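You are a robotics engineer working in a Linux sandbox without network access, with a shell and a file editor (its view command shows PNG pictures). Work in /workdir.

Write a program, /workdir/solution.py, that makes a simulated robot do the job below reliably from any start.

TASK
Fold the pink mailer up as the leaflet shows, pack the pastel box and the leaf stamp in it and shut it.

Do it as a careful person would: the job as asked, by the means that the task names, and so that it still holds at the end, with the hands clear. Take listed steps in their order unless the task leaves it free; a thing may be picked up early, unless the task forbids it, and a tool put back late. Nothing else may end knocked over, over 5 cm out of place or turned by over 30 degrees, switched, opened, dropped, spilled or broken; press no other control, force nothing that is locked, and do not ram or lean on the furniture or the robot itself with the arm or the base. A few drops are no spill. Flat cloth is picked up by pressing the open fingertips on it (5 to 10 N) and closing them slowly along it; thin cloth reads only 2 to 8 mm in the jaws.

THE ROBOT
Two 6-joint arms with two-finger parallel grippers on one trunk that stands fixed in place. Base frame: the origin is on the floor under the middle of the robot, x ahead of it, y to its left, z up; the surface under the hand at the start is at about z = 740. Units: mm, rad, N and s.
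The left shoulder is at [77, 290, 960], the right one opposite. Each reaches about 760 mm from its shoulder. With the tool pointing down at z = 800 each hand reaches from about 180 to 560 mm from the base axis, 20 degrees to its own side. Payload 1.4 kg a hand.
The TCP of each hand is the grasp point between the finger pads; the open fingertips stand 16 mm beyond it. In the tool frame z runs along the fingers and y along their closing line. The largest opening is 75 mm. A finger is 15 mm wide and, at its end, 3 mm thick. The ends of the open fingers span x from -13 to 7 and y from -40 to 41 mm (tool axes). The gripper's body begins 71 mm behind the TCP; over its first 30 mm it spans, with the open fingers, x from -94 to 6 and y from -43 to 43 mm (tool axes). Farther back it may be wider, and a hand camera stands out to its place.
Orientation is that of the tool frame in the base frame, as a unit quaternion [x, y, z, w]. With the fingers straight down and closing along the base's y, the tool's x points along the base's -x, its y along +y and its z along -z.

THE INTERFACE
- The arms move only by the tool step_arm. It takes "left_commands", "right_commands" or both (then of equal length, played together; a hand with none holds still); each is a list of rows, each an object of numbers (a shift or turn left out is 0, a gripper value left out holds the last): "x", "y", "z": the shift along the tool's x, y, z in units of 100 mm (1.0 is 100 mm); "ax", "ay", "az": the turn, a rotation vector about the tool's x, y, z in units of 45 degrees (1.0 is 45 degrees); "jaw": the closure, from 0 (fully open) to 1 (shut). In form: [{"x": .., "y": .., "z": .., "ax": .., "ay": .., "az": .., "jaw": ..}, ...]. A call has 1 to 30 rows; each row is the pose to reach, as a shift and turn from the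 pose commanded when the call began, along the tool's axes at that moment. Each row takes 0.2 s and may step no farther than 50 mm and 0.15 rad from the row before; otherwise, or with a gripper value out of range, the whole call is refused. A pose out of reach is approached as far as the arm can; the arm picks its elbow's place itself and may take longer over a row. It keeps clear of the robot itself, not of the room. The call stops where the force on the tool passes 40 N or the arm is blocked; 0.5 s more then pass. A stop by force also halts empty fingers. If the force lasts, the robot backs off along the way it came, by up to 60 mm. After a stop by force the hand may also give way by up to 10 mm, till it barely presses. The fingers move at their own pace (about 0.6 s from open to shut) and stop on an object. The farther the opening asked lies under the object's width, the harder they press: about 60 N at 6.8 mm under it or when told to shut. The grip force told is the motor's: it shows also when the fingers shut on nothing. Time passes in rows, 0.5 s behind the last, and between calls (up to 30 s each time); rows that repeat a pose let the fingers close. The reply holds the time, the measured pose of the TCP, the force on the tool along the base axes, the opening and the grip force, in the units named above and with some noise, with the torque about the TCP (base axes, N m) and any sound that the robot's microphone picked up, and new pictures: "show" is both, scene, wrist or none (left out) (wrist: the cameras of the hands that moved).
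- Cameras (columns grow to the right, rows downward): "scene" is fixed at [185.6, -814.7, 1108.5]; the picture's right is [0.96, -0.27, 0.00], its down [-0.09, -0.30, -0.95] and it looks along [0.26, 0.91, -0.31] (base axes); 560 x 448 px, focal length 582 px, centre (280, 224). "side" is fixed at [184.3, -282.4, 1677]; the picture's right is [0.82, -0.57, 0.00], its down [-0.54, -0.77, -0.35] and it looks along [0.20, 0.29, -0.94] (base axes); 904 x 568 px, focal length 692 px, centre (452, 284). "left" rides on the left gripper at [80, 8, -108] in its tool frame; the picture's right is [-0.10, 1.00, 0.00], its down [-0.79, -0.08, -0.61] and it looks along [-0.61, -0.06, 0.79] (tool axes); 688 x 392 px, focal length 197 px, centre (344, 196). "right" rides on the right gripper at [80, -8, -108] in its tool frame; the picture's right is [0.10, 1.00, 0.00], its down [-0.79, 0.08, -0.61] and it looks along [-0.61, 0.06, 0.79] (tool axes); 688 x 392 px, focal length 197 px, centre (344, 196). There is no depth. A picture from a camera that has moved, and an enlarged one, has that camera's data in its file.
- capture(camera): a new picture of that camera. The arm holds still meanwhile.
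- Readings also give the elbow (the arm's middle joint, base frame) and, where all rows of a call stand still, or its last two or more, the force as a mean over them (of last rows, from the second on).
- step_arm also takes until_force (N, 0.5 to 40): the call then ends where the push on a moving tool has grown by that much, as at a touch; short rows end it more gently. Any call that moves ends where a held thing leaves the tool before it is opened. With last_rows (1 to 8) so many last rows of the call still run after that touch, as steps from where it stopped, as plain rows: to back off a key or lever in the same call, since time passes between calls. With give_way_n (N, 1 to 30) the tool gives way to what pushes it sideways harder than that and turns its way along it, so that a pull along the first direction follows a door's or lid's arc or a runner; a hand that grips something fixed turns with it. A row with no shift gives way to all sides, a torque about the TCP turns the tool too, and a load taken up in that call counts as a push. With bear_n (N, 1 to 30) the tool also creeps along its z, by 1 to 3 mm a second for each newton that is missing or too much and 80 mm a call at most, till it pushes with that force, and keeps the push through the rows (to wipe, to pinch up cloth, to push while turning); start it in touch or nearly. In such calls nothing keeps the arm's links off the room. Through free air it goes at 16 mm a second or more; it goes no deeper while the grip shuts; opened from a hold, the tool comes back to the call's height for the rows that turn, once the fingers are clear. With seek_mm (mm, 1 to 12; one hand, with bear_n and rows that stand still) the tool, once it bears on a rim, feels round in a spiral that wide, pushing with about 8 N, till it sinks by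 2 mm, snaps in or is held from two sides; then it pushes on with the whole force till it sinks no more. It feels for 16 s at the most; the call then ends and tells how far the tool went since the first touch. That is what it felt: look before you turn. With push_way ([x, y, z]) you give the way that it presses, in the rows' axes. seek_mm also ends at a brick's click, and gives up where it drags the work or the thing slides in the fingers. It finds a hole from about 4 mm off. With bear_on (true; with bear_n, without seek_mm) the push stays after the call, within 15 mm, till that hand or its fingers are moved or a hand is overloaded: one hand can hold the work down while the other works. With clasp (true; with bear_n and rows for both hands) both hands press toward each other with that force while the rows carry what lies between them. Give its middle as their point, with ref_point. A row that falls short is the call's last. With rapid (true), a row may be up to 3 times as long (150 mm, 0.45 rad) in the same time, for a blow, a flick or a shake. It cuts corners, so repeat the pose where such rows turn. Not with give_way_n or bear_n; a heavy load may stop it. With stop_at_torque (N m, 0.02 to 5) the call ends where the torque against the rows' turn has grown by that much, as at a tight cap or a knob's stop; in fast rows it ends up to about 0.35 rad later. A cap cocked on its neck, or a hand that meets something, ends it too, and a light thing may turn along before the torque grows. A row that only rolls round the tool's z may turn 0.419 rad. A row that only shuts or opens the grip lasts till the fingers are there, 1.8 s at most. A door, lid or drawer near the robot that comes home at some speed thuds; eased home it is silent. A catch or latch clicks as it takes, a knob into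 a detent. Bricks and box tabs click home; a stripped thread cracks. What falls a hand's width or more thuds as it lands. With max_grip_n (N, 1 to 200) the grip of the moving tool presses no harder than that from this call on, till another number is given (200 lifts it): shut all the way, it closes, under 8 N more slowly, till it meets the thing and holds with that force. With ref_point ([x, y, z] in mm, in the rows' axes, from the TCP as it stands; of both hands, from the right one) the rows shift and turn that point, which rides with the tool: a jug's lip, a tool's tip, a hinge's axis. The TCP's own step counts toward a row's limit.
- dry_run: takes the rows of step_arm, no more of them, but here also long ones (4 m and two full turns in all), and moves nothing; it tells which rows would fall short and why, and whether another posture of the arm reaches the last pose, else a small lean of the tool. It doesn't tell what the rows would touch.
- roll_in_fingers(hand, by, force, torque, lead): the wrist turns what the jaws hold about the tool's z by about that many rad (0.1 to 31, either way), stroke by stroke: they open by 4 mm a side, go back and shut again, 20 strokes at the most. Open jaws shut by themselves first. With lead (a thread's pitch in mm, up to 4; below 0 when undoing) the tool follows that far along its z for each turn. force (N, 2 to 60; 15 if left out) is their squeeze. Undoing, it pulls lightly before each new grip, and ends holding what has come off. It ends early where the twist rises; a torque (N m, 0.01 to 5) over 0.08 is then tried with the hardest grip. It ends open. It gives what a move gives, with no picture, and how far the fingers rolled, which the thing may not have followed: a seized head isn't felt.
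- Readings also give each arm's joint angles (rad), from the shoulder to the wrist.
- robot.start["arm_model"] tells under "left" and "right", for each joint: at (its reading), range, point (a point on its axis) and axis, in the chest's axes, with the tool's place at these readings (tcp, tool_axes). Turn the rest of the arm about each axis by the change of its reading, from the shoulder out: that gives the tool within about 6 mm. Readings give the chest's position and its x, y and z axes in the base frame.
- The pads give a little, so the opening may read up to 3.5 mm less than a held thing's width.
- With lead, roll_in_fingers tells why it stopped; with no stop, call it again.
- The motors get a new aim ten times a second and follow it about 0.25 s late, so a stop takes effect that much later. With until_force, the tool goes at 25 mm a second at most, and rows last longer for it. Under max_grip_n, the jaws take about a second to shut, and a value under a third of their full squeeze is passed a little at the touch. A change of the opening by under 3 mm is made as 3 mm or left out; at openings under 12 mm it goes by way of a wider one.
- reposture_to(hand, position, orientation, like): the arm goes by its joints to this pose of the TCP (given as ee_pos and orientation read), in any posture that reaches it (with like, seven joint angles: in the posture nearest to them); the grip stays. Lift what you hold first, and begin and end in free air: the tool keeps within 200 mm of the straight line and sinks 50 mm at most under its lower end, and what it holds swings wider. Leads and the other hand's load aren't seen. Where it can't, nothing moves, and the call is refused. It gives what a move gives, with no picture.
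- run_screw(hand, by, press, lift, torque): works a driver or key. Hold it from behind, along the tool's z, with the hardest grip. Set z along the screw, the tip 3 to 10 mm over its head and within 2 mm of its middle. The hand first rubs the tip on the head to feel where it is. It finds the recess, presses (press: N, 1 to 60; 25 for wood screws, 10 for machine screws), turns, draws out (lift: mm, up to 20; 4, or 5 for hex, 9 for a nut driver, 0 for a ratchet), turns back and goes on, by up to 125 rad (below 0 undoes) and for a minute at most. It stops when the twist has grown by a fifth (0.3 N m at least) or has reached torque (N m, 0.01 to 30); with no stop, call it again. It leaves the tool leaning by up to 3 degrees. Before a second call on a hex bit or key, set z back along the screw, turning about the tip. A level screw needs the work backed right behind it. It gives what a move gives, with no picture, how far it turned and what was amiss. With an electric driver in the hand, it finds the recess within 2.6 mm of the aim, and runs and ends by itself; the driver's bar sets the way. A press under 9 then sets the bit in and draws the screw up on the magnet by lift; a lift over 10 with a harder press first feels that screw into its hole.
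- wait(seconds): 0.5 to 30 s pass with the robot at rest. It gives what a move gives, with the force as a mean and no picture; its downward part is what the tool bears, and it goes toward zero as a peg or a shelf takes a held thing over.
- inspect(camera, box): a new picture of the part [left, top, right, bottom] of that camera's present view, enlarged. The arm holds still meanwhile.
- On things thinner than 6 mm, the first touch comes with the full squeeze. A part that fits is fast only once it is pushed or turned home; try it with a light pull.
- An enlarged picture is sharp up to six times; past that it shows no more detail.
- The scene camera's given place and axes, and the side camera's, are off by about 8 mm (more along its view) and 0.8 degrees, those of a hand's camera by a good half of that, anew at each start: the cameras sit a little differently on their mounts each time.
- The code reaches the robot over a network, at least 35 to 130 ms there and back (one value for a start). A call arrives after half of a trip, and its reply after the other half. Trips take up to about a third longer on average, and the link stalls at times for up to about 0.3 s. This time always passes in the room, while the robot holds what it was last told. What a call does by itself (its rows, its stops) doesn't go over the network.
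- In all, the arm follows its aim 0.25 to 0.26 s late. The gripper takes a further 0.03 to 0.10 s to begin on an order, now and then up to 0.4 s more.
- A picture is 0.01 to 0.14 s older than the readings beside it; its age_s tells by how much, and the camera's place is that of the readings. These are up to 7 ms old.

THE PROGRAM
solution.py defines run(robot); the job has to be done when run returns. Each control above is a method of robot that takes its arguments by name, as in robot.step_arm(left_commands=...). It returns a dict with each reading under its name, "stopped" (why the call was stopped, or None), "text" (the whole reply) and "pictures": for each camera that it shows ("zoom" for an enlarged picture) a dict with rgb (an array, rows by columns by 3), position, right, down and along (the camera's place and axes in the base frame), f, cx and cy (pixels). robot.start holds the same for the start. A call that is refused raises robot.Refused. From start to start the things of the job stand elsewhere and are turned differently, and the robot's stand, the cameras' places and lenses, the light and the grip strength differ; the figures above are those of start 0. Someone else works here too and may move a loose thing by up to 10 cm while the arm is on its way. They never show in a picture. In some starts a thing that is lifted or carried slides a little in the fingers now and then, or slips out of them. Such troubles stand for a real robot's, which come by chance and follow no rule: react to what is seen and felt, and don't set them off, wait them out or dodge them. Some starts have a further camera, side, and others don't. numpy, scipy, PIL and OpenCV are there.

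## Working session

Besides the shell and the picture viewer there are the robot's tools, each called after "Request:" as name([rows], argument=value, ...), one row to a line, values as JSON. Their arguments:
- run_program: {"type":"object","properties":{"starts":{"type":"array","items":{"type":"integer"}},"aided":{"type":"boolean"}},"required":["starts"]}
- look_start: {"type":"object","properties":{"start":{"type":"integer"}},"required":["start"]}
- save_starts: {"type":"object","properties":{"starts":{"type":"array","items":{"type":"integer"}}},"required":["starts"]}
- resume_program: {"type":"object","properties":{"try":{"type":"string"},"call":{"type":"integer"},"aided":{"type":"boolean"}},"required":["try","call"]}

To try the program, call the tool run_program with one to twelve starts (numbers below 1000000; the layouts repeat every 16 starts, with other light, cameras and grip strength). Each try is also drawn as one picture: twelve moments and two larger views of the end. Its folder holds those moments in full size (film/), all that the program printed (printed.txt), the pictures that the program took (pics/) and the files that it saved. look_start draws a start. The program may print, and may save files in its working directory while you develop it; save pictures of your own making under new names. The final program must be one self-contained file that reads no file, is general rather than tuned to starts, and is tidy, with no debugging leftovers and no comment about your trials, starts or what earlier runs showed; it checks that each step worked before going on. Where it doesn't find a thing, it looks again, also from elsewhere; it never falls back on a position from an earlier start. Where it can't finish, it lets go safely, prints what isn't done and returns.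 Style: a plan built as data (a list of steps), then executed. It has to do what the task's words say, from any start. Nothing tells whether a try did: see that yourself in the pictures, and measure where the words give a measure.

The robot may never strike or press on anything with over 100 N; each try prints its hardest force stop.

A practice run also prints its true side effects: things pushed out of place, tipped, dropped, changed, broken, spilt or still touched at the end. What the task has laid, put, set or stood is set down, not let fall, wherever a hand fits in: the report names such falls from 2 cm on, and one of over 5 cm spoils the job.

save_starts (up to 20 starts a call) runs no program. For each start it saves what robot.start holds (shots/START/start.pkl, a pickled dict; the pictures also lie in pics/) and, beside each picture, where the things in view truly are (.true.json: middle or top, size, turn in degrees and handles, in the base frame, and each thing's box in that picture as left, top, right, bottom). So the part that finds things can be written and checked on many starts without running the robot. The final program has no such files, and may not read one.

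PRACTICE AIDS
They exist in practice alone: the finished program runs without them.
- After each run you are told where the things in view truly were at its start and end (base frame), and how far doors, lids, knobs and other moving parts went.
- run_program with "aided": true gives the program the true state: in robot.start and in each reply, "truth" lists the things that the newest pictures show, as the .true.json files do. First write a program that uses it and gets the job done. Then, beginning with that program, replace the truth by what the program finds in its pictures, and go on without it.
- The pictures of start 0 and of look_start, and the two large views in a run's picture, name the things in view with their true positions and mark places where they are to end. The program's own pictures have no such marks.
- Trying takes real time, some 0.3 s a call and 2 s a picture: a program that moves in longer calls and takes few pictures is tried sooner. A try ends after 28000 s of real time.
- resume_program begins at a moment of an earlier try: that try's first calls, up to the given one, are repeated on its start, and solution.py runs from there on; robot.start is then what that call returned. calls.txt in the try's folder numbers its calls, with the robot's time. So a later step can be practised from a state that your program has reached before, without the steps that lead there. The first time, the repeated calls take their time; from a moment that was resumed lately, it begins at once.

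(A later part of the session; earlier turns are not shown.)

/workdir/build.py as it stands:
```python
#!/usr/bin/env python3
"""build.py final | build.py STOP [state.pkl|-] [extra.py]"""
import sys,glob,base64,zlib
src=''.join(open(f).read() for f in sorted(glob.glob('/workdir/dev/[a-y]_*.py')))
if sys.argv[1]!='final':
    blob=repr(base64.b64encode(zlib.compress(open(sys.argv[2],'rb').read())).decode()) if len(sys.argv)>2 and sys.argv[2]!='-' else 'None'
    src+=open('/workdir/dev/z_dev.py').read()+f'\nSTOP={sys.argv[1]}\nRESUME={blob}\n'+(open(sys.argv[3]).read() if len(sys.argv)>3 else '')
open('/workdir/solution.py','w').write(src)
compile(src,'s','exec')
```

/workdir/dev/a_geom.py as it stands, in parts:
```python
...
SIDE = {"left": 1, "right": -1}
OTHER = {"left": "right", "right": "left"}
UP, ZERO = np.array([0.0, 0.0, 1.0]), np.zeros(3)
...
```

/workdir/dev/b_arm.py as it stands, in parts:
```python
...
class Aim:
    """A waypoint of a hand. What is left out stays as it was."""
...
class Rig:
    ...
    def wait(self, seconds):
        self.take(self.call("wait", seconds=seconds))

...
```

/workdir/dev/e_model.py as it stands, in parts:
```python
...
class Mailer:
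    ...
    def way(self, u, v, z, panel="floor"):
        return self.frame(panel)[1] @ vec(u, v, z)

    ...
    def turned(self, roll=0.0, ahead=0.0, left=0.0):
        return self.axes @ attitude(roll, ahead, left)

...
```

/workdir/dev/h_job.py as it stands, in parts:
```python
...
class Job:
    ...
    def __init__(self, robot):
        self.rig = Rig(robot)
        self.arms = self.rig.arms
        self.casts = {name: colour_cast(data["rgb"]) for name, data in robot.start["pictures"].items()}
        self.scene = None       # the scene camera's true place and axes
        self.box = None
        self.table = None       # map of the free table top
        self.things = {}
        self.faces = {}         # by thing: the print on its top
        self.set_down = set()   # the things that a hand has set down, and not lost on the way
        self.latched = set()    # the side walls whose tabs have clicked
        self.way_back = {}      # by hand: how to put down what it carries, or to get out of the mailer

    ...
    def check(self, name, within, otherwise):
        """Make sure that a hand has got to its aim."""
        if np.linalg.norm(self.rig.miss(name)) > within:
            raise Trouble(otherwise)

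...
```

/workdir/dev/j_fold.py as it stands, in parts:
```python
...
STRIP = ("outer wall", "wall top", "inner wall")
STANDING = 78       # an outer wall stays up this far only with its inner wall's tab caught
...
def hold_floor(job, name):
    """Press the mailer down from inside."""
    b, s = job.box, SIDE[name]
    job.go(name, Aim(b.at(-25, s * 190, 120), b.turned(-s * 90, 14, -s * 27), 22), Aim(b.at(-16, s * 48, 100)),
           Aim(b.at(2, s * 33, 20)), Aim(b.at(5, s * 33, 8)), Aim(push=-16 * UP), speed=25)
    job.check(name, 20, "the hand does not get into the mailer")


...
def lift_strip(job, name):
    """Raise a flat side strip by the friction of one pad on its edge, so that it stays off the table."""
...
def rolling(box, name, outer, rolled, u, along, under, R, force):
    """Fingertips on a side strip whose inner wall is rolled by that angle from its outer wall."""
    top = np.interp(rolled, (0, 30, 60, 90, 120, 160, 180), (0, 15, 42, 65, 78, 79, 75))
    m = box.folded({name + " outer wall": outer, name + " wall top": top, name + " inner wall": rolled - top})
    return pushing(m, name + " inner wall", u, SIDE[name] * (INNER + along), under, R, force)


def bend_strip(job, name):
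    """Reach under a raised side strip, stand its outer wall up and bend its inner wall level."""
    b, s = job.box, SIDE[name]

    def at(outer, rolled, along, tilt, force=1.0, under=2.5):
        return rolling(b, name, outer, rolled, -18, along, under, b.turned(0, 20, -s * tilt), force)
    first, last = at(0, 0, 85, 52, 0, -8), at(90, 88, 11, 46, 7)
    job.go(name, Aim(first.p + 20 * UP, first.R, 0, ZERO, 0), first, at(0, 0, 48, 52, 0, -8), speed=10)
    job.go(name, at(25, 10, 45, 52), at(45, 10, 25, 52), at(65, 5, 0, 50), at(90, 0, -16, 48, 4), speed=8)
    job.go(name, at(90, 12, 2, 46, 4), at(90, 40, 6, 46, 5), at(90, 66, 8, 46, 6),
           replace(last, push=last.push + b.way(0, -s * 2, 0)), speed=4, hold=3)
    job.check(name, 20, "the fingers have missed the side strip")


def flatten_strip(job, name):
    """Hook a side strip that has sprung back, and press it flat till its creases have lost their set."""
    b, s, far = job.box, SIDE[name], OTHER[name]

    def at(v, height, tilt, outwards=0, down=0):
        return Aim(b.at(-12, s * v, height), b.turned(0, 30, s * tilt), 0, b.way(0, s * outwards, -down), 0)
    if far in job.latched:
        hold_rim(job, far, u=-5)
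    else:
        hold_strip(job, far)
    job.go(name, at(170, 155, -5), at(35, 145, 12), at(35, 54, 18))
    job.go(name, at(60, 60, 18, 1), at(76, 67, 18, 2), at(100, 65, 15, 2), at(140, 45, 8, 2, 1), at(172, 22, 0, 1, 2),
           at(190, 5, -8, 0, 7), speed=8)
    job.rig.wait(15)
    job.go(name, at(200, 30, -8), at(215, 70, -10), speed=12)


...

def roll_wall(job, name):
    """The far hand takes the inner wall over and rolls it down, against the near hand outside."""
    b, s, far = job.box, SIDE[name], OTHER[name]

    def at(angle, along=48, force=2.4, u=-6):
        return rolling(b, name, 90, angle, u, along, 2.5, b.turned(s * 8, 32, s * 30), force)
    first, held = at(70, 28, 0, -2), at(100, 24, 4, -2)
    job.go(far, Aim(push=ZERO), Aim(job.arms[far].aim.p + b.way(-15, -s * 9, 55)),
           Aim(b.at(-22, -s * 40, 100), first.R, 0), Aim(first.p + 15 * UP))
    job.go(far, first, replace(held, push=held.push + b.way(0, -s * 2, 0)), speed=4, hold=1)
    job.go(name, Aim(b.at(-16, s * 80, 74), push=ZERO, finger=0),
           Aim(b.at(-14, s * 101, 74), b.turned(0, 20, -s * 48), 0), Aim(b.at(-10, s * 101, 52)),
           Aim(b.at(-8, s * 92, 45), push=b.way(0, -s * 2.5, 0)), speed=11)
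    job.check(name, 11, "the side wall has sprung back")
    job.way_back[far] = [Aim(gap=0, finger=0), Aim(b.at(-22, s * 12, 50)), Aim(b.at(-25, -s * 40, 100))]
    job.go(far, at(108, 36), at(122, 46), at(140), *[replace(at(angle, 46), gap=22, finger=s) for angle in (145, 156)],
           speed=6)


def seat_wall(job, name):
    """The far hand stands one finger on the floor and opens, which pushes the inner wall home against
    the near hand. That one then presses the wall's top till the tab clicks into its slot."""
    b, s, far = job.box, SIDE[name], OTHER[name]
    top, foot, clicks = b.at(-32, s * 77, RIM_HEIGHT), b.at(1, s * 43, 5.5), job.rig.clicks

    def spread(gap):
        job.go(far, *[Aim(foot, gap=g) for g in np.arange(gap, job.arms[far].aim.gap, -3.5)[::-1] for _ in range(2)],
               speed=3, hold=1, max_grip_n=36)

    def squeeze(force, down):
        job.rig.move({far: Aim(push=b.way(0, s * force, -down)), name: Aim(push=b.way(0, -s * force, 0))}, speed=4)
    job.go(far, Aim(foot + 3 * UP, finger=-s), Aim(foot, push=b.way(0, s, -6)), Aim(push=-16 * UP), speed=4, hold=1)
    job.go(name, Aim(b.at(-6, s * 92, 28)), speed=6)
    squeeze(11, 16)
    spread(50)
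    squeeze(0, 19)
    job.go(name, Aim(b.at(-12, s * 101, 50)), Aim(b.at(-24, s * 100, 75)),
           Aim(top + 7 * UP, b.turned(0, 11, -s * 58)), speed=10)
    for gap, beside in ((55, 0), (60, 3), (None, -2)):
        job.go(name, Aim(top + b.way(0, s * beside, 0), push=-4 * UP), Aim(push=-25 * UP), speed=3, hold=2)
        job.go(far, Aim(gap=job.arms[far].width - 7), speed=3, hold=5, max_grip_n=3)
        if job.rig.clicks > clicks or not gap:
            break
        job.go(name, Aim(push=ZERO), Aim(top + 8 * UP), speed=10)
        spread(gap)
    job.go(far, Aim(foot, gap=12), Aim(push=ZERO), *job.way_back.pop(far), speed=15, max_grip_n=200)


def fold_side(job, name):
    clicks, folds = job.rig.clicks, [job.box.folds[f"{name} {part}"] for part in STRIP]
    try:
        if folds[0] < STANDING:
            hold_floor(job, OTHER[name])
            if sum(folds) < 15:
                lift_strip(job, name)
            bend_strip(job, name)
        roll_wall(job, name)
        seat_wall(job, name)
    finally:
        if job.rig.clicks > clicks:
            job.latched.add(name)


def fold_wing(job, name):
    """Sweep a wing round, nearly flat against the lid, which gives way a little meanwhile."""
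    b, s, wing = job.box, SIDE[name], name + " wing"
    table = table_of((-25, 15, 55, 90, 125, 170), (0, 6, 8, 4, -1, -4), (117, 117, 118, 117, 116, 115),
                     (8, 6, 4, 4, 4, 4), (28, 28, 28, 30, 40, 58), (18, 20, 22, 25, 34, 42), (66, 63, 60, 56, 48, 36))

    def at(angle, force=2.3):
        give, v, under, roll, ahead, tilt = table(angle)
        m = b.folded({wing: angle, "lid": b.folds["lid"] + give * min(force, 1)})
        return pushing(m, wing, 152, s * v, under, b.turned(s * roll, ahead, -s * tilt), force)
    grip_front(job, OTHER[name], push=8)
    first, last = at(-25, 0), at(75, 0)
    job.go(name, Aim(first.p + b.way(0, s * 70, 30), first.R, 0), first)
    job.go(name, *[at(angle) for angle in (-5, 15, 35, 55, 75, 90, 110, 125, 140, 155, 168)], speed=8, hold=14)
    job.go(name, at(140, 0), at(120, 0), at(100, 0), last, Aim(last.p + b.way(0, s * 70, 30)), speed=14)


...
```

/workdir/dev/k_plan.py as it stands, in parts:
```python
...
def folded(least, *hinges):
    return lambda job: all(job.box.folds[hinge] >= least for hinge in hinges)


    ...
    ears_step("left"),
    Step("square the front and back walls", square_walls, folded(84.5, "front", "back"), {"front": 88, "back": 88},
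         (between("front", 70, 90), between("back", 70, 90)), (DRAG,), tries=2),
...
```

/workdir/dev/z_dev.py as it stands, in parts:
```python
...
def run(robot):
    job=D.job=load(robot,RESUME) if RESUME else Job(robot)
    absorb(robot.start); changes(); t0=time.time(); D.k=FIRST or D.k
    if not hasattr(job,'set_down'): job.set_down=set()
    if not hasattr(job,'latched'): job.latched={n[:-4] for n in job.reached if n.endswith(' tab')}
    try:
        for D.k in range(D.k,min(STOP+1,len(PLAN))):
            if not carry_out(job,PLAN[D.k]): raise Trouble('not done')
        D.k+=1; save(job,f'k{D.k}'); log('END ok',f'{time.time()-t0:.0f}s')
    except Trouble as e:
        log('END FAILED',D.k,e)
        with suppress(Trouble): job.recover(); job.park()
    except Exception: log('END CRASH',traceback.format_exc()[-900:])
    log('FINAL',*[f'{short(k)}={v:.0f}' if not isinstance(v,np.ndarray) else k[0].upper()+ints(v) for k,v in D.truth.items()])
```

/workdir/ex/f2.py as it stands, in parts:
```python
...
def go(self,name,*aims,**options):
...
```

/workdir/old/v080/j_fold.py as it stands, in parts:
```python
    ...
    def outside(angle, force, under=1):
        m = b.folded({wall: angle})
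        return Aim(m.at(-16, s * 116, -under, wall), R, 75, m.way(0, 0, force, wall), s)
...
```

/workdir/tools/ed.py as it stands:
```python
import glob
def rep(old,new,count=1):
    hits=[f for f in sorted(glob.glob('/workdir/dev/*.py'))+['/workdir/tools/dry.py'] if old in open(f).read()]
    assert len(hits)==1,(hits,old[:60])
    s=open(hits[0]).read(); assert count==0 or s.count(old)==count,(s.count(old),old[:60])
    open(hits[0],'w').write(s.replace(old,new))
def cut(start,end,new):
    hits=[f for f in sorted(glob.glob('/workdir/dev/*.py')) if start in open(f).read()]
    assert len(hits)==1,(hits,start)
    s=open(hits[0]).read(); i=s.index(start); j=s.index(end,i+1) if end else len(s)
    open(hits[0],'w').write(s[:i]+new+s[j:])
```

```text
start 134: the program ran to its end; ended at 1222 s after 508 calls; force stops 1, the hardest at 40 N; side effects: swap box right front ear is still touched; swap box right back ear is still touched; picture: runs/084_start134/film.png
truly, at the start (base frame, mm): pink mailer middle [271.0, -161.0, 741.0], turned -129.0 degrees; pastel box middle [322.0, 187.0, 749.0], turned -80.0 degrees; pink mailer inside top [274.0, -164.0, 743.0], turned -129.0 degrees; leaf stamp middle [374.0, -430.0, 749.0], turned -163.0 degrees; pink mailer right lid wing middle [336.0, -340.0, 741.0], turned to 0.0 degrees (shut 90.0, open 0.0); pink mailer right back ear middle [267.0, -296.0, 741.0], turned to 0.0 degrees (shut 90.0, open 0.0); pink mailer left front ear middle [274.0, -27.0, 741.0], turned to -0.0 degrees (shut 90.0, open 0.0); pink mailer left outer wall middle [345.0, -68.0, 741.0], turned to -0.0 degrees (shut 90.0, open 0.0); pink mailer left wall top middle [366.0, -42.0, 741.0], turned to -0.0 degrees (shut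 90.0, open 0.0); pink mailer front wall middle [207.0, -110.0, 741.0], turned to 0.0 degrees (shut 90.0, open 0.0); pink mailer lid middle [398.0, -262.0, 741.0], turned to -0.0 degrees (shut 90.0, open 0.0); pink mailer left inner wall middle [386.0, -16.0, 741.0], turned to -0.0 degrees (shut 90.0, open 0.0); pink mailer right wall top middle [175.0, -281.0, 741.0], turned to -0.0 degrees (shut 90.0, open 0.0); pink mailer right inner wall middle [155.0, -307.0, 741.0], turned to -0.0 degrees (shut 90.0, open 0.0); pink mailer right outer wall middle [196.0, -254.0, 741.0], turned to -0.0 degrees (shut 90.0, open 0.0); pink mailer tuck flap middle [458.0, -310.0, 741.0], turned to -0.0 degrees (shut 90.0, open 0.0)
truly, at the end (base frame, mm): pink mailer middle [329.0, 297.0, 825.0], turned -87.0 degrees; pastel box middle [496.0, 234.0, 749.0], turned -89.0 degrees; pink mailer inside top [333.0, 296.0, 824.0], turned -87.0 degrees; leaf stamp middle [374.0, -430.0, 749.0], turned -163.0 degrees; pink mailer right back ear middle [373.0, 225.0, 863.0], turned to 95.0 degrees (shut 90.0, open 0.0); pink mailer right outer wall middle [345.0, 201.0, 885.0], turned to 39.4 degrees (shut 90.0, open 0.0); pink mailer right front ear middle [327.0, 234.0, 898.0], turned to 84.9 degrees (shut 90.0, open 0.0); pink mailer right wall top middle [360.0, 186.0, 911.0], turned to 24.0 degrees (shut 90.0, open 0.0); pink mailer right inner wall middle [378.0, 184.0, 938.0], turned to 1.1 degrees (shut 90.0, open 0.0); pink mailer right lid wing middle [442.0, 233.0, 915.0], turned to 0.6 degrees (shut 90.0, open 0.0); pink mailer back wall middle [388.0, 296.0, 818.0], turned to 89.0 degrees (shut 90.0, open 0.0); pink mailer front wall middle [306.0, 318.0, 876.0], turned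 to 89.7 degrees (shut 90.0, open 0.0); pink mailer lid middle [438.0, 324.0, 874.0], turned to -0.5 degrees (shut 90.0, open 0.0); pink mailer left inner wall middle [345.0, 382.0, 815.0], turned to 99.6 degrees (shut 90.0, open 0.0); pink mailer left back ear middle [366.0, 378.0, 795.0], turned to 89.4 degrees (shut 90.0, open 0.0); pink mailer left wall top middle [362.0, 396.0, 835.0], turned to 79.6 degrees (shut 90.0, open 0.0)
truly, parts that move: pink mailer right lid wing turns from 90 (shut) to 0 (open) degrees: 0 at the start, 0 to 1.1 on the way, 0.6 at the end; pink mailer right back ear turns from 90 (shut) to 0 (open) degrees: 0 at the start, -28.5 to 155.5 on the way, 95 at the end; pink mailer left front ear turns from 90 (shut) to 0 (open) degrees: -0 at the start, -28.4 to 157.9 on the way, 89.4 at the end; pink mailer left outer wall turns from 90 (shut) to 0 (open) degrees: -0 at the start, -0.2 to 91.2 on the way, 89.6 at the end; pink mailer left wall top turns from 90 (shut) to 0 (open) degrees: -0 at the start, -0 to 94.6 on the way, 79.6 at the end; pink mailer front wall turns from 90 (shut) to 0 (open) degrees: 0 at the start, 0 to 148.8 on the way, 89.7 at the end; pink mailer lid turns from 90 (shut) to 0 (open) degrees: -0 at the start, -4.2 to 1.4 on the way, -0.5 at the end; pink mailer left inner wall turns from 90 (shut) to 0 (open) degrees: -0 at the start, -1.3 to 112.1 on the way, 99.6 at the end
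roll the left side wall over its ears: injected
roll the right side wall over its ears: the fingers have missed the side strip
roll the right side wall over its ears: the fingers have missed the side strip
roll the right side wall over its ears: injected
roll the right side wall over its ears: stopped in row 2 (left hand): the force on the tool passed its limit at 40 N (the readings are from after the stop); the commanded pose is now the measured one
roll the right side wall over its ears: stopped in row 3 (left hand): the arm was blocked (hand on something outside); the commanded pose is now the measured one

start 135: the program ran to its end; ended at 828 s after 343 calls; force stops 0; side effects: swap box left front ear is still touched; swap box front is still touched; picture: runs/084_start135/film.png
truly, at the start (base frame, mm): pink mailer middle [358.0, -120.0, 741.0], turned -117.0 degrees; pastel box middle [412.0, 232.0, 749.0], turned 66.0 degrees; pink mailer inside top [362.0, -122.0, 743.0], turned -117.0 degrees; leaf stamp middle [380.0, -402.0, 749.0], turned -27.0 degrees; pink mailer left front ear middle [336.0, 13.0, 741.0], turned to -0.0 degrees (shut 90.0, open 0.0); pink mailer front wall middle [286.0, -82.0, 741.0], turned to 0.0 degrees (shut 90.0, open 0.0); pink mailer left outer wall middle [413.0, -14.0, 741.0], turned to -0.0 degrees (shut 90.0, open 0.0); pink mailer left wall top middle [428.0, 16.0, 741.0], turned to -0.0 degrees (shut 90.0, open 0.0); pink mailer left inner wall middle [444.0, 45.0, 741.0], turned to -0.0 degrees (shut 90.0, open 0.0); pink mailer right wall top middle [288.0, -255.0, 741.0], turned to -0.0 degrees (shut 90.0, open 0.0); pink mailer right inner wall middle [272.0, -285.0, 741.0],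 turned to -0.0 degrees (shut 90.0, open 0.0); pink mailer right outer wall middle [303.0, -225.0, 741.0], turned to -0.0 degrees (shut 90.0, open 0.0); pink mailer right back ear middle [380.0, -252.0, 741.0], turned to 0.0 degrees (shut 90.0, open 0.0); pink mailer right front ear middle [237.0, -178.0, 741.0], turned to -0.0 degrees (shut 90.0, open 0.0); pink mailer right lid wing middle [456.0, -283.0, 741.0], turned to 0.0 degrees (shut 90.0, open 0.0); pink mailer back wall middle [431.0, -158.0, 741.0], turned to -0.0 degrees (shut 90.0, open 0.0)
truly, at the end (base frame, mm): pink mailer middle [398.0, -301.0, 845.0], turned -78.0 degrees; pastel box middle [530.0, 261.0, 749.0], turned 88.0 degrees; pink mailer inside top [402.0, -301.0, 844.0], turned -78.0 degrees; leaf stamp middle [380.0, -402.0, 749.0], turned -27.0 degrees; pink mailer left front ear middle [361.0, -206.0, 890.0], turned to 67.0 degrees (shut 90.0, open 0.0); pink mailer left outer wall middle [386.0, -189.0, 846.0], turned to 41.7 degrees (shut 90.0, open 0.0); pink mailer left wall top middle [394.0, -159.0, 860.0], turned to 1.2 degrees (shut 90.0, open 0.0); pink mailer left back ear middle [428.0, -207.0, 837.0], turned to 85.6 degrees (shut 90.0, open 0.0); pink mailer left inner wall middle [403.0, -131.0, 874.0], turned to 1.2 degrees (shut 90.0, open 0.0); pink mailer front wall middle [361.0, -301.0, 907.0], turned to 58.5 degrees (shut 90.0, open 0.0); pink mailer back wall middle [461.0, -289.0, 832.0], turned to 76.3 degrees (shut 90.0, open 0.0); pink mailer left lid wing middle [501.0, -173.0, 867.0], turned to 0.1 degrees (shut 90.0, open 0.0); pink mailer lid middle [522.0, -269.0, 881.0], turned to 0.5 degrees (shut 90.0, open 0.0); pink mailer right front ear middle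 [401.0, -380.0, 914.0], turned to 86.0 degrees (shut 90.0, open 0.0); pink mailer right back ear middle [465.0, -374.0, 860.0], turned to 86.0 degrees (shut 90.0, open 0.0); pink mailer right outer wall middle [423.0, -417.0, 861.0], turned to 0.2 degrees (shut 90.0, open 0.0)
truly, parts that move: pink mailer left front ear turns from 90 (shut) to 0 (open) degrees: -0 at the start, -26.9 to 158.9 on the way, 67 at the end; pink mailer front wall turns from 90 (shut) to 0 (open) degrees: 0 at the start, 0 to 147.9 on the way, 58.5 at the end; pink mailer left outer wall turns from 90 (shut) to 0 (open) degrees: -0 at the start, -0.1 to 90.9 on the way, 41.7 at the end; pink mailer left wall top turns from 90 (shut) to 0 (open) degrees: -0 at the start, -0 to 13.7 on the way, 1.2 at the end; pink mailer left inner wall turns from 90 (shut) to 0 (open) degrees: -0 at the start, -0 to 12.6 on the way, 1.2 at the end; pink mailer right wall top turns from 90 (shut) to 0 (open) degrees: -0 at the start, -0 to 1.6 on the way, 1.2 at the end; pink mailer right inner wall turns from 90 (shut) to 0 (open) degrees: -0 at the start, -0.1 to -0 on the way, -0.1 at the end; pink mailer right outer wall turns from 90 (shut) to 0 (open) degrees: -0 at the start, -0.2 to 1.4 on the way, 0.2 at the end
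roll the left side wall over its ears: injected
```

```bash
cd /workdir; grep -E 'STEP 9|STEP 10|bend_strip|roll_wall|TROUBLE|LOOK|END|lift_strip|GLANCE' runs/084_start133/log.txt | sed -n '/STEP 9/,$p' | cut -c1-150 | head -30; echo; sed -n '/STEP 8/,$p' runs/084_start126/log.txt | cut -c1-190 | head -50
```

```text
[306]940s STEP 9 roll the left side wall over its ears
[309]   lift_strip 9  | L -25,225,80 m -1,0,-1 f 0,0,1 w60.2
[310]   lift_strip 11  | L -26,226,10 m -2,0,-1 f 0,0,1 w60.2
[311]   lift_strip 12  | L -29,226,1 m -5,1,1 f 0,0,-5 w60.0
[312]   lift_strip 13  | L -28,214,1 m -4,-2,2 f 1,-6,-5 w60.5
[314]   lift_strip 14 li=11 lt=19 lo=31 | L -27,175,86 m -3,-8,1 f 0,-2,-1 w60.2
[315]   lift_strip 15 li=1 lt=7 lo=12 | L -24,231,39 m 0,0,0 f 0,0,1 w60.2
[316] GLANCE lo=16 true 12
[317]   bend_strip 7  | L -18,204,12 m 0,-1,4 f 0,0,0
[318]   bend_strip 8 lo=90 lbe=92 lfe=92 | L -19,91,65 m -1,-1,12 f 2,-8,-7
[319]   bend_strip 9 lbe=103 lfe=106 | L -20,90,64 m -2,19,-6 f 3,-12,-11 F19
[319] TROUBLE the fingers have missed the side strip
[328] LOOK 423,4,-3 err [8.8 6.5 0.8] F=88-0 B=86+0 lfe=89-5 lo=49-1 lt=7-2 li=1+3 4s
[328]998s STEP 9 draw the mailer to its workplace
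[336] LOOK 413,-1,0 err [9.6 5.2 1. ] F=88-0 lfe=89-5 3s
[336]1020s STEP 9 roll the left side wall over its ears
[339]   bend_strip 7  | L -19,204,8 m -1,0,0 f 0,0,-1
[340]   bend_strip 8 lo=91 lbe=98 lfe=111 | L -21,91,65 m -3,-2,12 f 2,-9,-7
[341]   bend_strip 9 lfe=114 | L -22,91,63 m -4,19,-7 f 3,-13,-13 F22
[341] TROUBLE the fingers have missed the side strip
[350] LOOK 413,0,0 err [9.  5.8 1.2] F=88-0 B=84+0 lfe=89-5 lo=51-0 lt=7-2 li=1+2 3s
[350]1067s STEP 9 roll the left side wall over its ears
[353]   bend_strip 7  | L -18,203,10 m 0,-1,2 f 0,0,0
[354]   bend_strip 8 lo=90 lbe=92 lfe=94 | L -19,91,52 m -1,-1,-1 f -1,-4,-1
[355]   bend_strip 9 lbe=99 lfe=115 | L -20,90,63 m -2,19,-7 f 3,-13,-13 F19
[355] TROUBLE the fingers have missed the side strip
[364] LOOK 414,0,0 err [9.6 5.7 1.2] F=88-0 B=84+0 lfe=89-4 lo=51-0 lt=7-3 li=1+2 3s
[364]1102s STEP 9 roll the left side wall over its ears
[367]   bend_strip 7  | L -17,203,9 m 1,-1,1 f 0,0,0
[368]   bend_strip 8 M405,-6,-1,0 lo=91 lbe=97 lfe=109 | L -21,90,65 m -3,-2,11 f 2,-9,-8

[311]908s STEP 8 square the front and back walls
[312]   hold_strip 3  | R -11,-143,1 m -6,-2,-5 f 0,-1,-20 w67.9 F24
[313]   square_walls 10  | L 86,57,45 m 3,2,4 f 0,-1,-1
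[314]   square_walls 11 M403,-1,1,0 B=93 | L 56,56,52 m 0,1,1 f -4,0,-1
[315]   square_walls 12  | L -2,189,102 m -2,-1,2 f 0,0,0
[316]   square_walls 14  | L -85,64,33 m 0,-1,0 f 0,1,0
[317]   square_walls 15 M409,-1,-1,1 F=93 | L -51,67,46 m 3,2,-1 f 4,-1,0
[318]   square_walls 16 F=83 B=88 | L -83,174,85 m 1,-1,3 f 0,0,0
[320]   let_go 7  | R -10,-140,11 m -5,1,-3 f 0,-1,0 w67.9
[324] LOOK 401,2,-1 err [-7.9  2.2 -0.1] F=83-0 B=88+0 2s
[324]955s STEP 8 square the front and back walls
[325]   hold_strip 3  | R -11,-145,1 m -6,-4,-5 f 0,0,-21 w67.9 F24
[326]   square_walls 10  | L 84,55,45 m 1,0,4 f 0,0,-1
[327]   square_walls 11 B=93 | L 55,55,52 m -1,0,0 f -4,0,0
[328]   square_walls 12  | L -3,189,102 m -3,-1,2 f 0,0,0
[329]   square_walls 14  | L -84,65,31 m 1,0,-1 f 0,1,0
[330]   square_walls 15 M414,1,-3,1 F=93 | L -51,68,46 m 3,3,-1 f 4,0,0
[331]   square_walls 16 F=83 B=88 | L -84,175,85 m 0,0,2 f 0,0,-1
[333]   let_go 7  | R -9,-143,11 m -4,-2,-3 f 0,0,-1 w67.9
[337] LOOK 405,4,-3 err [-7.5  2.7  0.4] F=83-0 B=88+0 3s
[337] END FAILED 8 not done
[341] FINAL M413,1,-3,0 P353,379,749,86,0 L358,-364,749,90,0 rt=1 ri=0 ro=-0 rfe=87 lt=1 lo=0 rbe=86 li=-0 lfe=86 lbe=86 F=83 B=88 lw=1 L=0 rw=0 T=0
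```

```bash
cd /workdir; sed -n '/STEP 9/,/STEP 11/p' runs/084_start125/log.txt | grep -E 'STEP|bend_strip [89]|roll_wall|seat_wall (12|13|21)|TROUBLE|LOOK|END|flatten' | sed -E 's/  +/ /g' | cut -c1-140 | head -70; grep -c 'STEP 8 square the front' runs/07[89]*/log.txt runs/08[024]*/log.txt | grep -v ':[01]$'
```

```text
[314]902s STEP 9 roll the left side wall over its ears
[326] bend_strip 8 lfe=91 lo=90 lbe=91 | L -21,91,54 m -3,-1,1 f 1,-5,-2
[327] bend_strip 9 lfe=112 lt=14 lbe=103 | L -18,88,69 m 0,16,-1 f 4,-13,-14 F20
[328] roll_wall 7 M403,-46,1,0 lfe=88 lo=60 lt=1 B=84 lbe=86 | R -3,58,95 m -1,0,0 f 0,0,0
[329] roll_wall 9 F=92 lfe=89 | R -9,42,49 m -7,-15,-15 f 0,0,-2
[330] roll_wall 10 lo=53 | L -6,86,49 m 2,-6,4 f 0,0,0
[331] roll_wall 15 M401,-49,0,0 lo=43 lt=10 li=7 | R -1,74,44 m 6,15,20 f 2,3,-6 w21.8
[332] seat_wall 12 M399,-47,-2,1 lo=41 lt=12 | R 6,55,24 m 5,11,19 f 3,3,-23 w21.0 F26
[333] seat_wall 13 lt=9 | L -4,89,30 m 2,-3,2 f 0,-1,1
[336] TROUBLE stopped in row 3 (right hand): the arm was blocked (hand on something outside); the commanded pose is now the measured one
[346] LOOK 396,-53,2 err [ 2.5 1.5 -0.1] F=87-0 B=83+0 lo=39-1 lt=3-0 li=6+0 2s
[346]999s STEP 9 draw the mailer to its workplace
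[354] LOOK 398,-1,0 err [ 3.2 1. -0.3] F=89-0 3s
[354]1024s STEP 9 roll the left side wall over its ears
[358] bend_strip 8 lfe=91 lo=90 lbe=90 | L -19,90,54 m -1,-2,1 f 0,-3,0
[359] bend_strip 9 lfe=117 lt=49 lbe=98 | L -20,83,68 m -2,12,-2 f 4,-12,-13 F21
[360] roll_wall 7 M403,-53,5,0 lfe=88 lo=55 lt=24 lbe=86 | R -2,58,94 m 0,0,-2 f 0,0,0
[361] roll_wall 9 F=91 | R -10,44,48 m -8,-14,-16 f 0,-1,-1
[362] roll_wall 10 lo=51 | L -7,84,49 m 1,-8,4 f 0,1,2
[363] roll_wall 15 M398,-55,3,0 F=93 lfe=90 lo=42 lt=26 | R 4,73,44 m 10,14,20 f 0,2,-5 w21.8
[364] seat_wall 12 M396,-54,1,1 lo=40 lt=28 | R 9,54,25 m 8,11,20 f 2,3,-22 w21.0 F25
[365] seat_wall 13 M396,-52,1,9 lo=43 lt=23 | L -3,86,30 m 3,-6,2 f 0,1,2
[368] TROUBLE stopped in row 3 (right hand): the arm was blocked (hand on something outside); the commanded pose is now the measured one
[378] LOOK 393,-59,7 err [2.5 1.4 0.1] F=87-1 B=81-0 lw=1+3 lo=40-2 lt=21+8 li=6-7 3s
[378]1081s STEP 9 draw the mailer to its workplace
[386] LOOK 395,-1,0 err [ 3.2 1. -0.1] F=89-0 lw=1+3 lt=21+7 li=6-7 3s
[386]1101s STEP 9 roll the left side wall over its ears
[390] bend_strip 8 lfe=111 lo=91 lt=23 lbe=94 | L -21,89,64 m -3,-4,10 f 2,-8,-7
[391] bend_strip 9 lfe=93 lt=69 li=16 lbe=91 | L -18,75,69 m 0,4,-1 f 2,-6,-9
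[392] roll_wall 7 lfe=90 lt=78 | R -2,57,94 m 0,-1,-1 f 0,1,-1
[393] roll_wall 9 lt=86 li=31 B=83 | R -7,49,54 m -5,-8,-10 f 0,-1,-3
[394] roll_wall 10 M393,-5,0,0 lt=90 | L -6,89,46 m 2,-3,1 f 0,-1,1
[395] roll_wall 15 lt=92 li=70 | R -9,59,22 m -3,0,-2 f 1,3,-2 w21.8
[396] seat_wall 12 M395,-3,-1,0 | R -1,37,6 m -2,-6,0 f 2,3,-20 w21.2 F24
[397] seat_wall 13 | L -4,90,27 m 2,-2,-1 f 0,-1,2
[403] seat_wall 21 lt=95 li=86 | R -2,32,4 m -2,-11,-2 f 2,4,-24 w40.0 F24
[410] LOOK 398,-1,-1 err [ 2.7 1.8 -0.4] F=89-0 B=88+0 lfe=89-3 lbe=89-3 lw=1+4 lo=90+1 lt=93-2 li=86+3 3s
[410]1172s STEP 10 roll the right side wall over its ears
[422] bend_strip 8 rfe=92 ro=90 rbe=92 | R -21,-90,63 m -3,2,10 f 3,10,-8
[423] bend_strip 9 rfe=99 rbe=99 | R -21,-89,63 m -3,-18,-7 f 4,14,-14 F22
[424] roll_wall 7 M395,41,-7,0 rfe=88 ro=61 lt=93 rbe=87 | L -1,-60,95 m 1,-2,0 f 0,0,0
[425] roll_wall 9 F=90 | L -9,-44,49 m -7,13,-16 f -1,1,0
[426] roll_wall 10 ro=55 | R -9,-86,47 m -1,6,2 f 0,0,0
[427] roll_wall 15 M398,39,-5,0 rfe=97 ro=49 rt=6 ri=6 B=89 rbe=97 L=-2 | L 2,-74,43 m 8,-15,19 f 1,-2,-4 w21.8
[428] seat_wall 12 M400,33,-3,0 rfe=88 rbe=106 | L 23,-62,34 m 22,-19,29 f -3,2,-17 w22.0
[428] TROUBLE stopped in row 8 (left hand): the arm was blocked (hand on something outside); the commanded pose is now the measured one
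[438] LOOK 396,51,-10 err [ 2.2 2.4 -0.6] F=91-0 B=89-1 lfe=90-3 lbe=89-3 ro=47-3 rt=1+3 ri=1+4 2s
[438]1237s STEP 10 draw the mailer to its workplace
[446] LOOK 396,1,1 err [ 2.5 2.4 -0.5] F=91-0 lfe=89-3 lbe=89-3 lw=1+4 2s
[446]1255s STEP 10 roll the right side wall over its ears
[450] bend_strip 8 rfe=90 ro=90 rbe=90 | R -23,-91,54 m -5,1,0 f 1,5,-2
[451] bend_strip 9 rfe=105 rt=44 rbe=106 | R -21,-85,68 m -3,-14,-2 f 4,14,-15 F20
[452] roll_wall 7 M395,49,-4,0 rfe=88 ro=55 rt=21 rbe=87 | L -1,-59,94 m 1,-1,-1 f 1,-1,-1
[453] roll_wall 9 | L -11,-44,48 m -9,14,-17 f -1,1,0
[454] roll_wall 10 ro=51 | R -10,-84,49 m -2,8,4 f 0,-1,1
[455] roll_wall 15 M393,48,-1,0 rfe=90 ro=44 | L 5,-75,44 m 11,-16,20 f -1,-1,-2 w22.0
[456] seat_wall 12 M393,47,0,2 rfe=87 ro=40 rt=23 L=-3 | L 14,-58,26 m 13,-15,21 f -1,0,-17 w21.0 F24
[457] seat_wall 13 rt=21 | R -7,-87,30 m -1,5,2 f 0,0,2
[460] TROUBLE stopped in row 3 (left hand): the arm was blocked (hand on something outside); the commanded pose is now the measured one
[470] LOOK 393,59,-11 err [3.4 2.3 0.4] F=91-0 B=89-1 lfe=90-3 lbe=89-3 ro=41-2 rt=20-7 ri=1+10 3s
[470]1310s STEP 10 draw the mailer to its workplace
[478] LOOK 397,1,1 err [ 3.1 1.3 -0.2] F=90-0 lfe=90-3 lbe=89-3 lw=1+4 rt=20-8 ri=1+9 3s
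[478]1328s STEP 10 roll the right side wall over its ears
[482] bend_strip 8 rfe=92 ro=90 rbe=91 | R -21,-90,65 m -3,3,11 f 2,9,-8
[483] bend_strip 9 rt=99 | R -21,-80,65 m -3,-9,-5 f 2,7,-9
[484] roll_wall 7 M394,7,1,0 rt=94 | L -2,-60,95 m 0,-2,0 f 0,0,1
[485] roll_wall 9 rt=99 ri=18 | L -7,-51,56 m -5,7,-8 f 0,1,-2
[486] roll_wall 10 | R -10,-85,47 m -2,7,2 f 0,-1,1
[487] roll_wall 15 M396,4,0,0 rfe=90 ri=60 rbe=90 | L -2,-56,24 m 3,3,1 f 0,-3,-1 w21.5
[488] seat_wall 12 M405,1,-3,0 | L 6,-34,4 m 5,9,-2 f 0,-3,-17 w21.5 F24
runs/084_start126/log.txt:2
```

```bash
cd /workdir; sed -n '/STEP 9 roll/,$p' runs/084_start135/log.txt | sed -E 's/  +/ /g' | cut -c1-150 | sed -n '10,32p'; echo; grep -hE 'roll_wall 1[3-9]' runs/07[89]*/log.txt runs/08[02]*/log.txt | sed -E 's/.* m ([-0-9,]+) .*/\1/' | tr '\n' ' '; echo; grep -hE 'bend_strip (7|8|9) ' runs/07[89]*/log.txt runs/080*/log.txt | grep lt= | sed -E 's/.*\| (.) .* m ([-0-9,]+) .*/\1\2/' | tr '\n' ' '
```

```text
[303] bend_strip 7 | L -19,204,9 m -1,0,1 f 0,0,0
[304] bend_strip 8 lfe=93 lo=90 lbe=92 | L -17,90,63 m 1,-3,10 f 1,-7,-5
[305] bend_strip 9 lfe=106 lbe=101 | L -20,89,61 m -2,18,-9 f 3,-11,-10 F18
[306] roll_wall 7 M408,-22,-6,0 lfe=90 lbe=90 | R -1,56,94 m 1,-2,-1 f 1,1,-1
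[307] roll_wall 9 | R -17,34,36 m -15,-23,-28 f 0,-1,1
[308] roll_wall 10 M410,-54,-3,0 lfe=86 lo=54 B=85 lbe=86 | L -10,87,49 m -2,-5,4 f 0,0,0
[309] roll_wall 15 M410,-29,-7,0 F=84 lo=73 B=83 | R -8,62,25 m -2,3,1 f 1,2,-2 w21.8
[310] seat_wall 12 M411,-25,-7,0 lfe=88 lo=78 | R -3,42,4 m -4,-1,-2 f 1,1,-17 w21.4 F20
[311] seat_wall 13 lo=71 | L -10,86,31 m -4,-6,3 f 0,0,1
[312] squeeze 1 M411,-23,-7,0 lfe=90 lo=90 lbe=90 | R -5,49,6 m -6,6,1 f 1,10,-15 w21.1 F22 | L -12,75,35 m -6,-17,7 f -1,-4,1
[313] spread 1 lfe=75 F=73 lo=56 lt=10 li=9 lbe=86 | R -1,39,6 m -2,-6,-2 f 2,14,-19 w44.8 F31
[314] squeeze 1 lfe=74 lo=53 lt=12 li=10 | R 0,33,3 m -1,-11,-4 f 2,4,-23 w46.4 F23 | L -8,96,22 m -2,4,-6 f 0,-1,1
[314] INJECTED (9, 'seat_wall', 3, 'abort', 0)
[314] TROUBLE injected
[316] park 11 lfe=69 F=70 lo=48 lt=1 li=1 | L -41,197,127 m -1,0,-3 f 0,0,0
[319] recover 14 M403,-143,4,16 lfe=66 F=63 lo=42 | R -28,-42,97 m -3,-2,-3 f 0,0,0 w0.6
[320] park 11 M398,-302,12,38 F=60 B=78 | R -12,-201,129 m -2,0,-1 f 1,0,0 w0.6
[324] LOOK failed 25
[327] LOOK failed 120
[329] park 11 M368,-341,11,38 | R -36,-243,201 m 0,1,1 f 0,0,-1 w0.6
[332] LOOK failed 120
[334] park 11 M419,-274,12,39 F=59 | R 7,-171,257 m -1,-1,-3 f 0,0,-1 w0.6
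[337] LOOK failed 160

-3,0,0 -3,-2,0 -4,0,0 -1,0,-2 -3,2,-2 -1,0,0 -3,1,-1 -5,-2,-1 -4,1,-2 -7,0,0 -1,1,0 -4,0,-2 -4,2,1 -4,-2,1 -3,0,-1 -4,0,-2 -4,1,1 -2,-1,-1 -4,2,0 -2,-1,-2 -2,0,-2 -3,0,0 -4,2,1 -3,0,0 -4,1,-1 -3,-1,-1 -4,1,-1 -3,1,-2 -4,2,1 0,-1,2 0,2,1 -3,0,-4 -3,1,-3 -4,-1,-2 -4,2,1 -5,0,-2 -4,2,0 -6,0,-3 -3,0,-1 -4,-1,-2 -3,2,0 -5,-1,1 -4,2,1 -3,0,-1 -2,2,1 -3,-1,-1 -1,1,0 -5,-1,-2 -4,1,1 -4,-1,1 -5,2,1 -3,-1,0 -4,1,0 -2,-1,1 -1,0,-1 -4,-2,0 -1,11,4 -6,1,-1 -3,1,-2 -3,0,-3 -3,-1,-1 -2,-1,-1 -2,-8,3 -4,1,-1 -2,-1,0 -5,3,1 -4,9,2 -2,1,1 -4,-2,-1 -6,1,-2 -4,0,-3 -1,1,3 -3,1,0 -5,0,0 -4,1,-1 -1,8,5 -4,8,3 -5,1,-2 -4,8,3 -4,8,1 -2,1,0 -4,8,2 -4,4,2 -4,5,0 -4,3,1 -4,-1,-3 -1,-10,1 -2,9,4 -5,2,-1 -2,8,2 -2,-4,1 
```

```bash
cd /workdir; cp old/v083/j_fold.py dev/j_fold.py; cat > /tmp/e.py <<'EOF'
import sys; sys.path.insert(0,'/workdir/tools')
from ed import *
cut('def bend_strip(job, name):','def flatten_strip(job, name):','''def bend_strip(job, name, soft):
    """Reach under a raised side strip, stand its outer wall up and bend its inner wall level. Creases
    that are soft from earlier folding are pushed close by, or the outer wall would stay down."""
    b, s = job.box, SIDE[name]

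    def at(outer, rolled, along, tilt, force=1.0, under=2.5):
        return rolling(b, name, outer, rolled, -18 if soft else -16, along, under, b.turned(0, 20, -s * tilt), force)
    first = at(0, 0, 85, 52, 0, -8)
    job.go(name, Aim(first.p + 20 * UP, first.R, 0, ZERO, 0), first, at(0, 0, 48, 52, 0, -8), speed=10)
    if soft:
        job.go(name, at(25, 10, 45, 52), at(45, 10, 25, 52), at(65, 5, 0, 50), at(90, 0, -16, 48, 4), speed=8)
        job.go(name, at(90, 12, 2, 46, 4), at(90, 40, 7, 46, 5), at(90, 66, 10, 46, 6),
               replace(at(90, 88, 12, 46), push=b.way(0, -s * 2, -7)), speed=4, hold=3)
    else:
        job.go(name, at(25, 10, 45, 52), at(50, 15, 42, 50), at(75, 15, 36, 45), at(89, 25, 30, 45, 1.5),
               at(89, 58, 25, 42, 2.5), at(90, 88, 22, 40, 4), speed=8)
    job.check(name, 15, "the side strip has not bent over")


''')
cut('def roll_wall(job, name):','def seat_wall(job, name):','''def roll_wall(job, name, soft):
    """The far hand takes the inner wall over and rolls it down, against the near hand outside."""
    b, s, far = job.box, SIDE[name], OTHER[name]

    def at(angle, along=48, force=2.4, u=-6):
        return rolling(b, name, 90, angle, u, along, 2.5, b.turned(s * 8, 32, s * 30), force)
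    first, held = at(88, 50, 0, -10), at(105, 49, 2, -10)
    if soft:
        first, held = at(70, 28, 0, -2), replace(at(100, 24, u=-2), push=b.way(0, -s * 1.3, -4))
    job.go(far, Aim(push=ZERO), Aim(job.arms[far].aim.p + b.way(-15, -s * 9, 55)),
           Aim(b.at(-22, -s * 40, 100), first.R, 0), Aim(first.p + 15 * UP))
    job.go(far, first, held, speed=5)
    job.go(name, Aim(push=ZERO, finger=0), Aim(b.at(-14, s * (80 if soft else 64), 76)),
           Aim(b.at(-14, s * 100, 78), b.turned(0, 20, -s * 48), 0), Aim(b.at(-10, s * 100, 50)),
           Aim(b.at(-8, s * 92, 45), push=b.way(0, -s * (2.5 if soft else 1.5), 0)), speed=11 if soft else 8)
    job.check(name, 11, "the side wall has sprung back")
    job.way_back[far] = [Aim(gap=0, finger=0), Aim(b.at(-22, s * 12, 50)), Aim(b.at(-25, -s * 40, 100))]
    job.go(far, at(122), at(140), *[replace(at(angle, 46), gap=22, finger=s) for angle in (145, 156)], speed=6)
    job.check(far, 14, "the inner wall has not come down")


''')
cut('def fold_side(job, name):','def fold_wing(job, name):','''def fold_side(job, name):
    clicks, folds = job.rig.clicks, [job.box.folds[f"{name} {part}"] for part in STRIP]
    soft, job.flattened = job.flattened == name, None
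    try:
        if folds[0] < STANDING:
            hold_floor(job, OTHER[name])
            if sum(folds) < 15:
                lift_strip(job, name)
            bend_strip(job, name, soft)
        roll_wall(job, name, soft)
        seat_wall(job, name)
    finally:
        if job.rig.clicks > clicks:
            job.latched.add(name)


''')
rep('''    job.rig.wait(15)
''','''    job.rig.wait(15)
    job.flattened = name
''')
rep('''        self.way_back = {}   ''','''        self.flattened = None   # the side strip that was just unfolded for a new try
        self.way_back = {}   ''')
rep('folded(84.5, "front", "back")','folded(80, "front", "back")')
rep("    if not hasattr(job,'set_down')","    if not hasattr(job,'flattened'): job.flattened=None\n    if not hasattr(job,'set_down')")
EOF
python3 /tmp/e.py; grep -hE 'bend_strip' runs/07[89]*/log.txt runs/080*/log.txt | grep lt= | sed -E 's/.*\| (.) .* m ([-0-9,]+) .*/\1\2/' | tr '\n' ' ' | cut -c1-900; sed -n '/STEP 3 raise the back/,/STEP 6/p' runs/084_start126/log.txt | sed -E 's/  +/ /g' | cut -c1-130 | grep -vE 'hold_strip|grip_front|let_go' | head -50
```

```text
L-3,3,-4 L-2,3,-5 L1,0,-4 L-1,1,-2 L-2,1,-5 L-1,2,-2 L0,3,-4 L-3,1,-4 L1,1,-2 L-3,3,-4 L-5,3,-6 L0,1,-4 L-2,2,-6 L-1,4,-6 L2,1,-5 L-2,3,-6 L1,3,-4 L3,0,-2 L-3,1,-5 L1,0,-3 L-2,0,-3 L-2,2,-5 L-1,0,-5 L-1,2,-3 L-2,0,-4 L-1,0,-4 L1,1,-3 L-2,0,-2 L-2,4,-6 L-5,2,-3 L-2,4,-5 L-1,1,-3 L-1,0,-3 L0,3,-6 L-1,2,-6 
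[215]560s STEP 3 raise the back wall
[218] raise_back 4 | R 75,-54,5 m 1,-4,-1 f -1,1,-16 F19
[219] raise_back 11 M368,-2,-3,89 F=19 B=89 | L 58,51,110 m -26,1,11 f 4,-1,-2 w2.2
[220] INJECTED (3, 'raise_back', 3, 'abort', 0)
[220] TROUBLE injected
[223] park 11 M334,0,-3,49 ro=2 lfe=1 B=48 | L 3,200,132 m -1,0,2 f 0,0,-1
[227] recover 14 M315,1,-3,0 ro=0 F=48 | R -2,-175,6 m -2,0,0 f 0,0,1
[232] LOOK 307,4,-3 err [-8. 3.1 0. ] F=48+2 B=47-3 3s
[232]618s STEP 4 set the back wall upright
[234] set_back 15 | R 180,-46,95 m 1,-1,2 f 0,0,0
[235] set_back 16 rbe=-2 lbe=-3 B=137 | R 14,-45,43 m -12,0,4 f -1,1,-6
[236] set_back 17 rbe=-9 lbe=-9 B=142 | R 7,-46,37 m -11,-1,7 f -2,4,-20
[238] set_back 19 rbe=-12 lbe=-13 B=87 | R 77,-174,42 m 1,1,0 f 0,0,0
[244] LOOK 307,4,-3 err [-8.1 3.5 -0. ] B=87+0 L=1+0 lbe=-13+1 rbe=-12+1 4s
[244]674s STEP 5 draw the mailer to its workplace
[247] drag_mailer 7 M387,-14,-2,0 F=91 | L 20,30,39 m -2,-12,14 f 2,-1,-6 w2.8
[253] LOOK 402,-13,-8 err [-7.3 3.4 0.4] F=54-2 3s
[253]703s STEP 5 draw the mailer to its workplace
[256] drag_mailer 7 M397,-6,0,1 | L -72,44,32 m 5,-3,7 f 0,-1,-3 w2.2
[258] park 11 M411,-6,-5,0 | L -26,199,131 m -1,-1,1 f 0,0,-1
[261] LOOK 403,-2,-5 err [-7.7 3.5 0.5] F=58-5 2s
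[261]728s STEP 5 set the front wall upright
[263] set_front 11 | R -91,-51,22 m 0,-1,0 f 0,0,0
[264] set_front 12 M416,-7,-3,0 F=117 | R -30,-52,36 m -3,-2,-2 f 3,0,-2
[265] set_front 13 rfe=-2 lfe=-2 F=137 | R -30,-58,19 m -12,-8,-12 f 5,-1,-11
[267] set_front 15 F=82 | R -76,-50,39 m 0,0,0 f 0,0,0
[273] LOOK 409,-4,-3 err [-7.1 3.5 0.2] F=82-0 B=80+1 lfe=-1-1 rfe=-1+1 3s
[273]780s STEP 6 draw the mailer to its workplace
```

```bash
cd /workdir; ./build.py 16 - ex/f2.py; timeout 500 python3 tools/dry.py 9,10 '[398]' 2>&1 | tail -3; ./build.py 16 - ex/f2.py
```

```text
         ~~~~~~~~~~~~~~~~~~~~~~~~~~~~~~~~~~~~^^^^^
  File "<string>", line 1784, in fold_side
AttributeError: 'Job' object has no attribute 'flattened'
```

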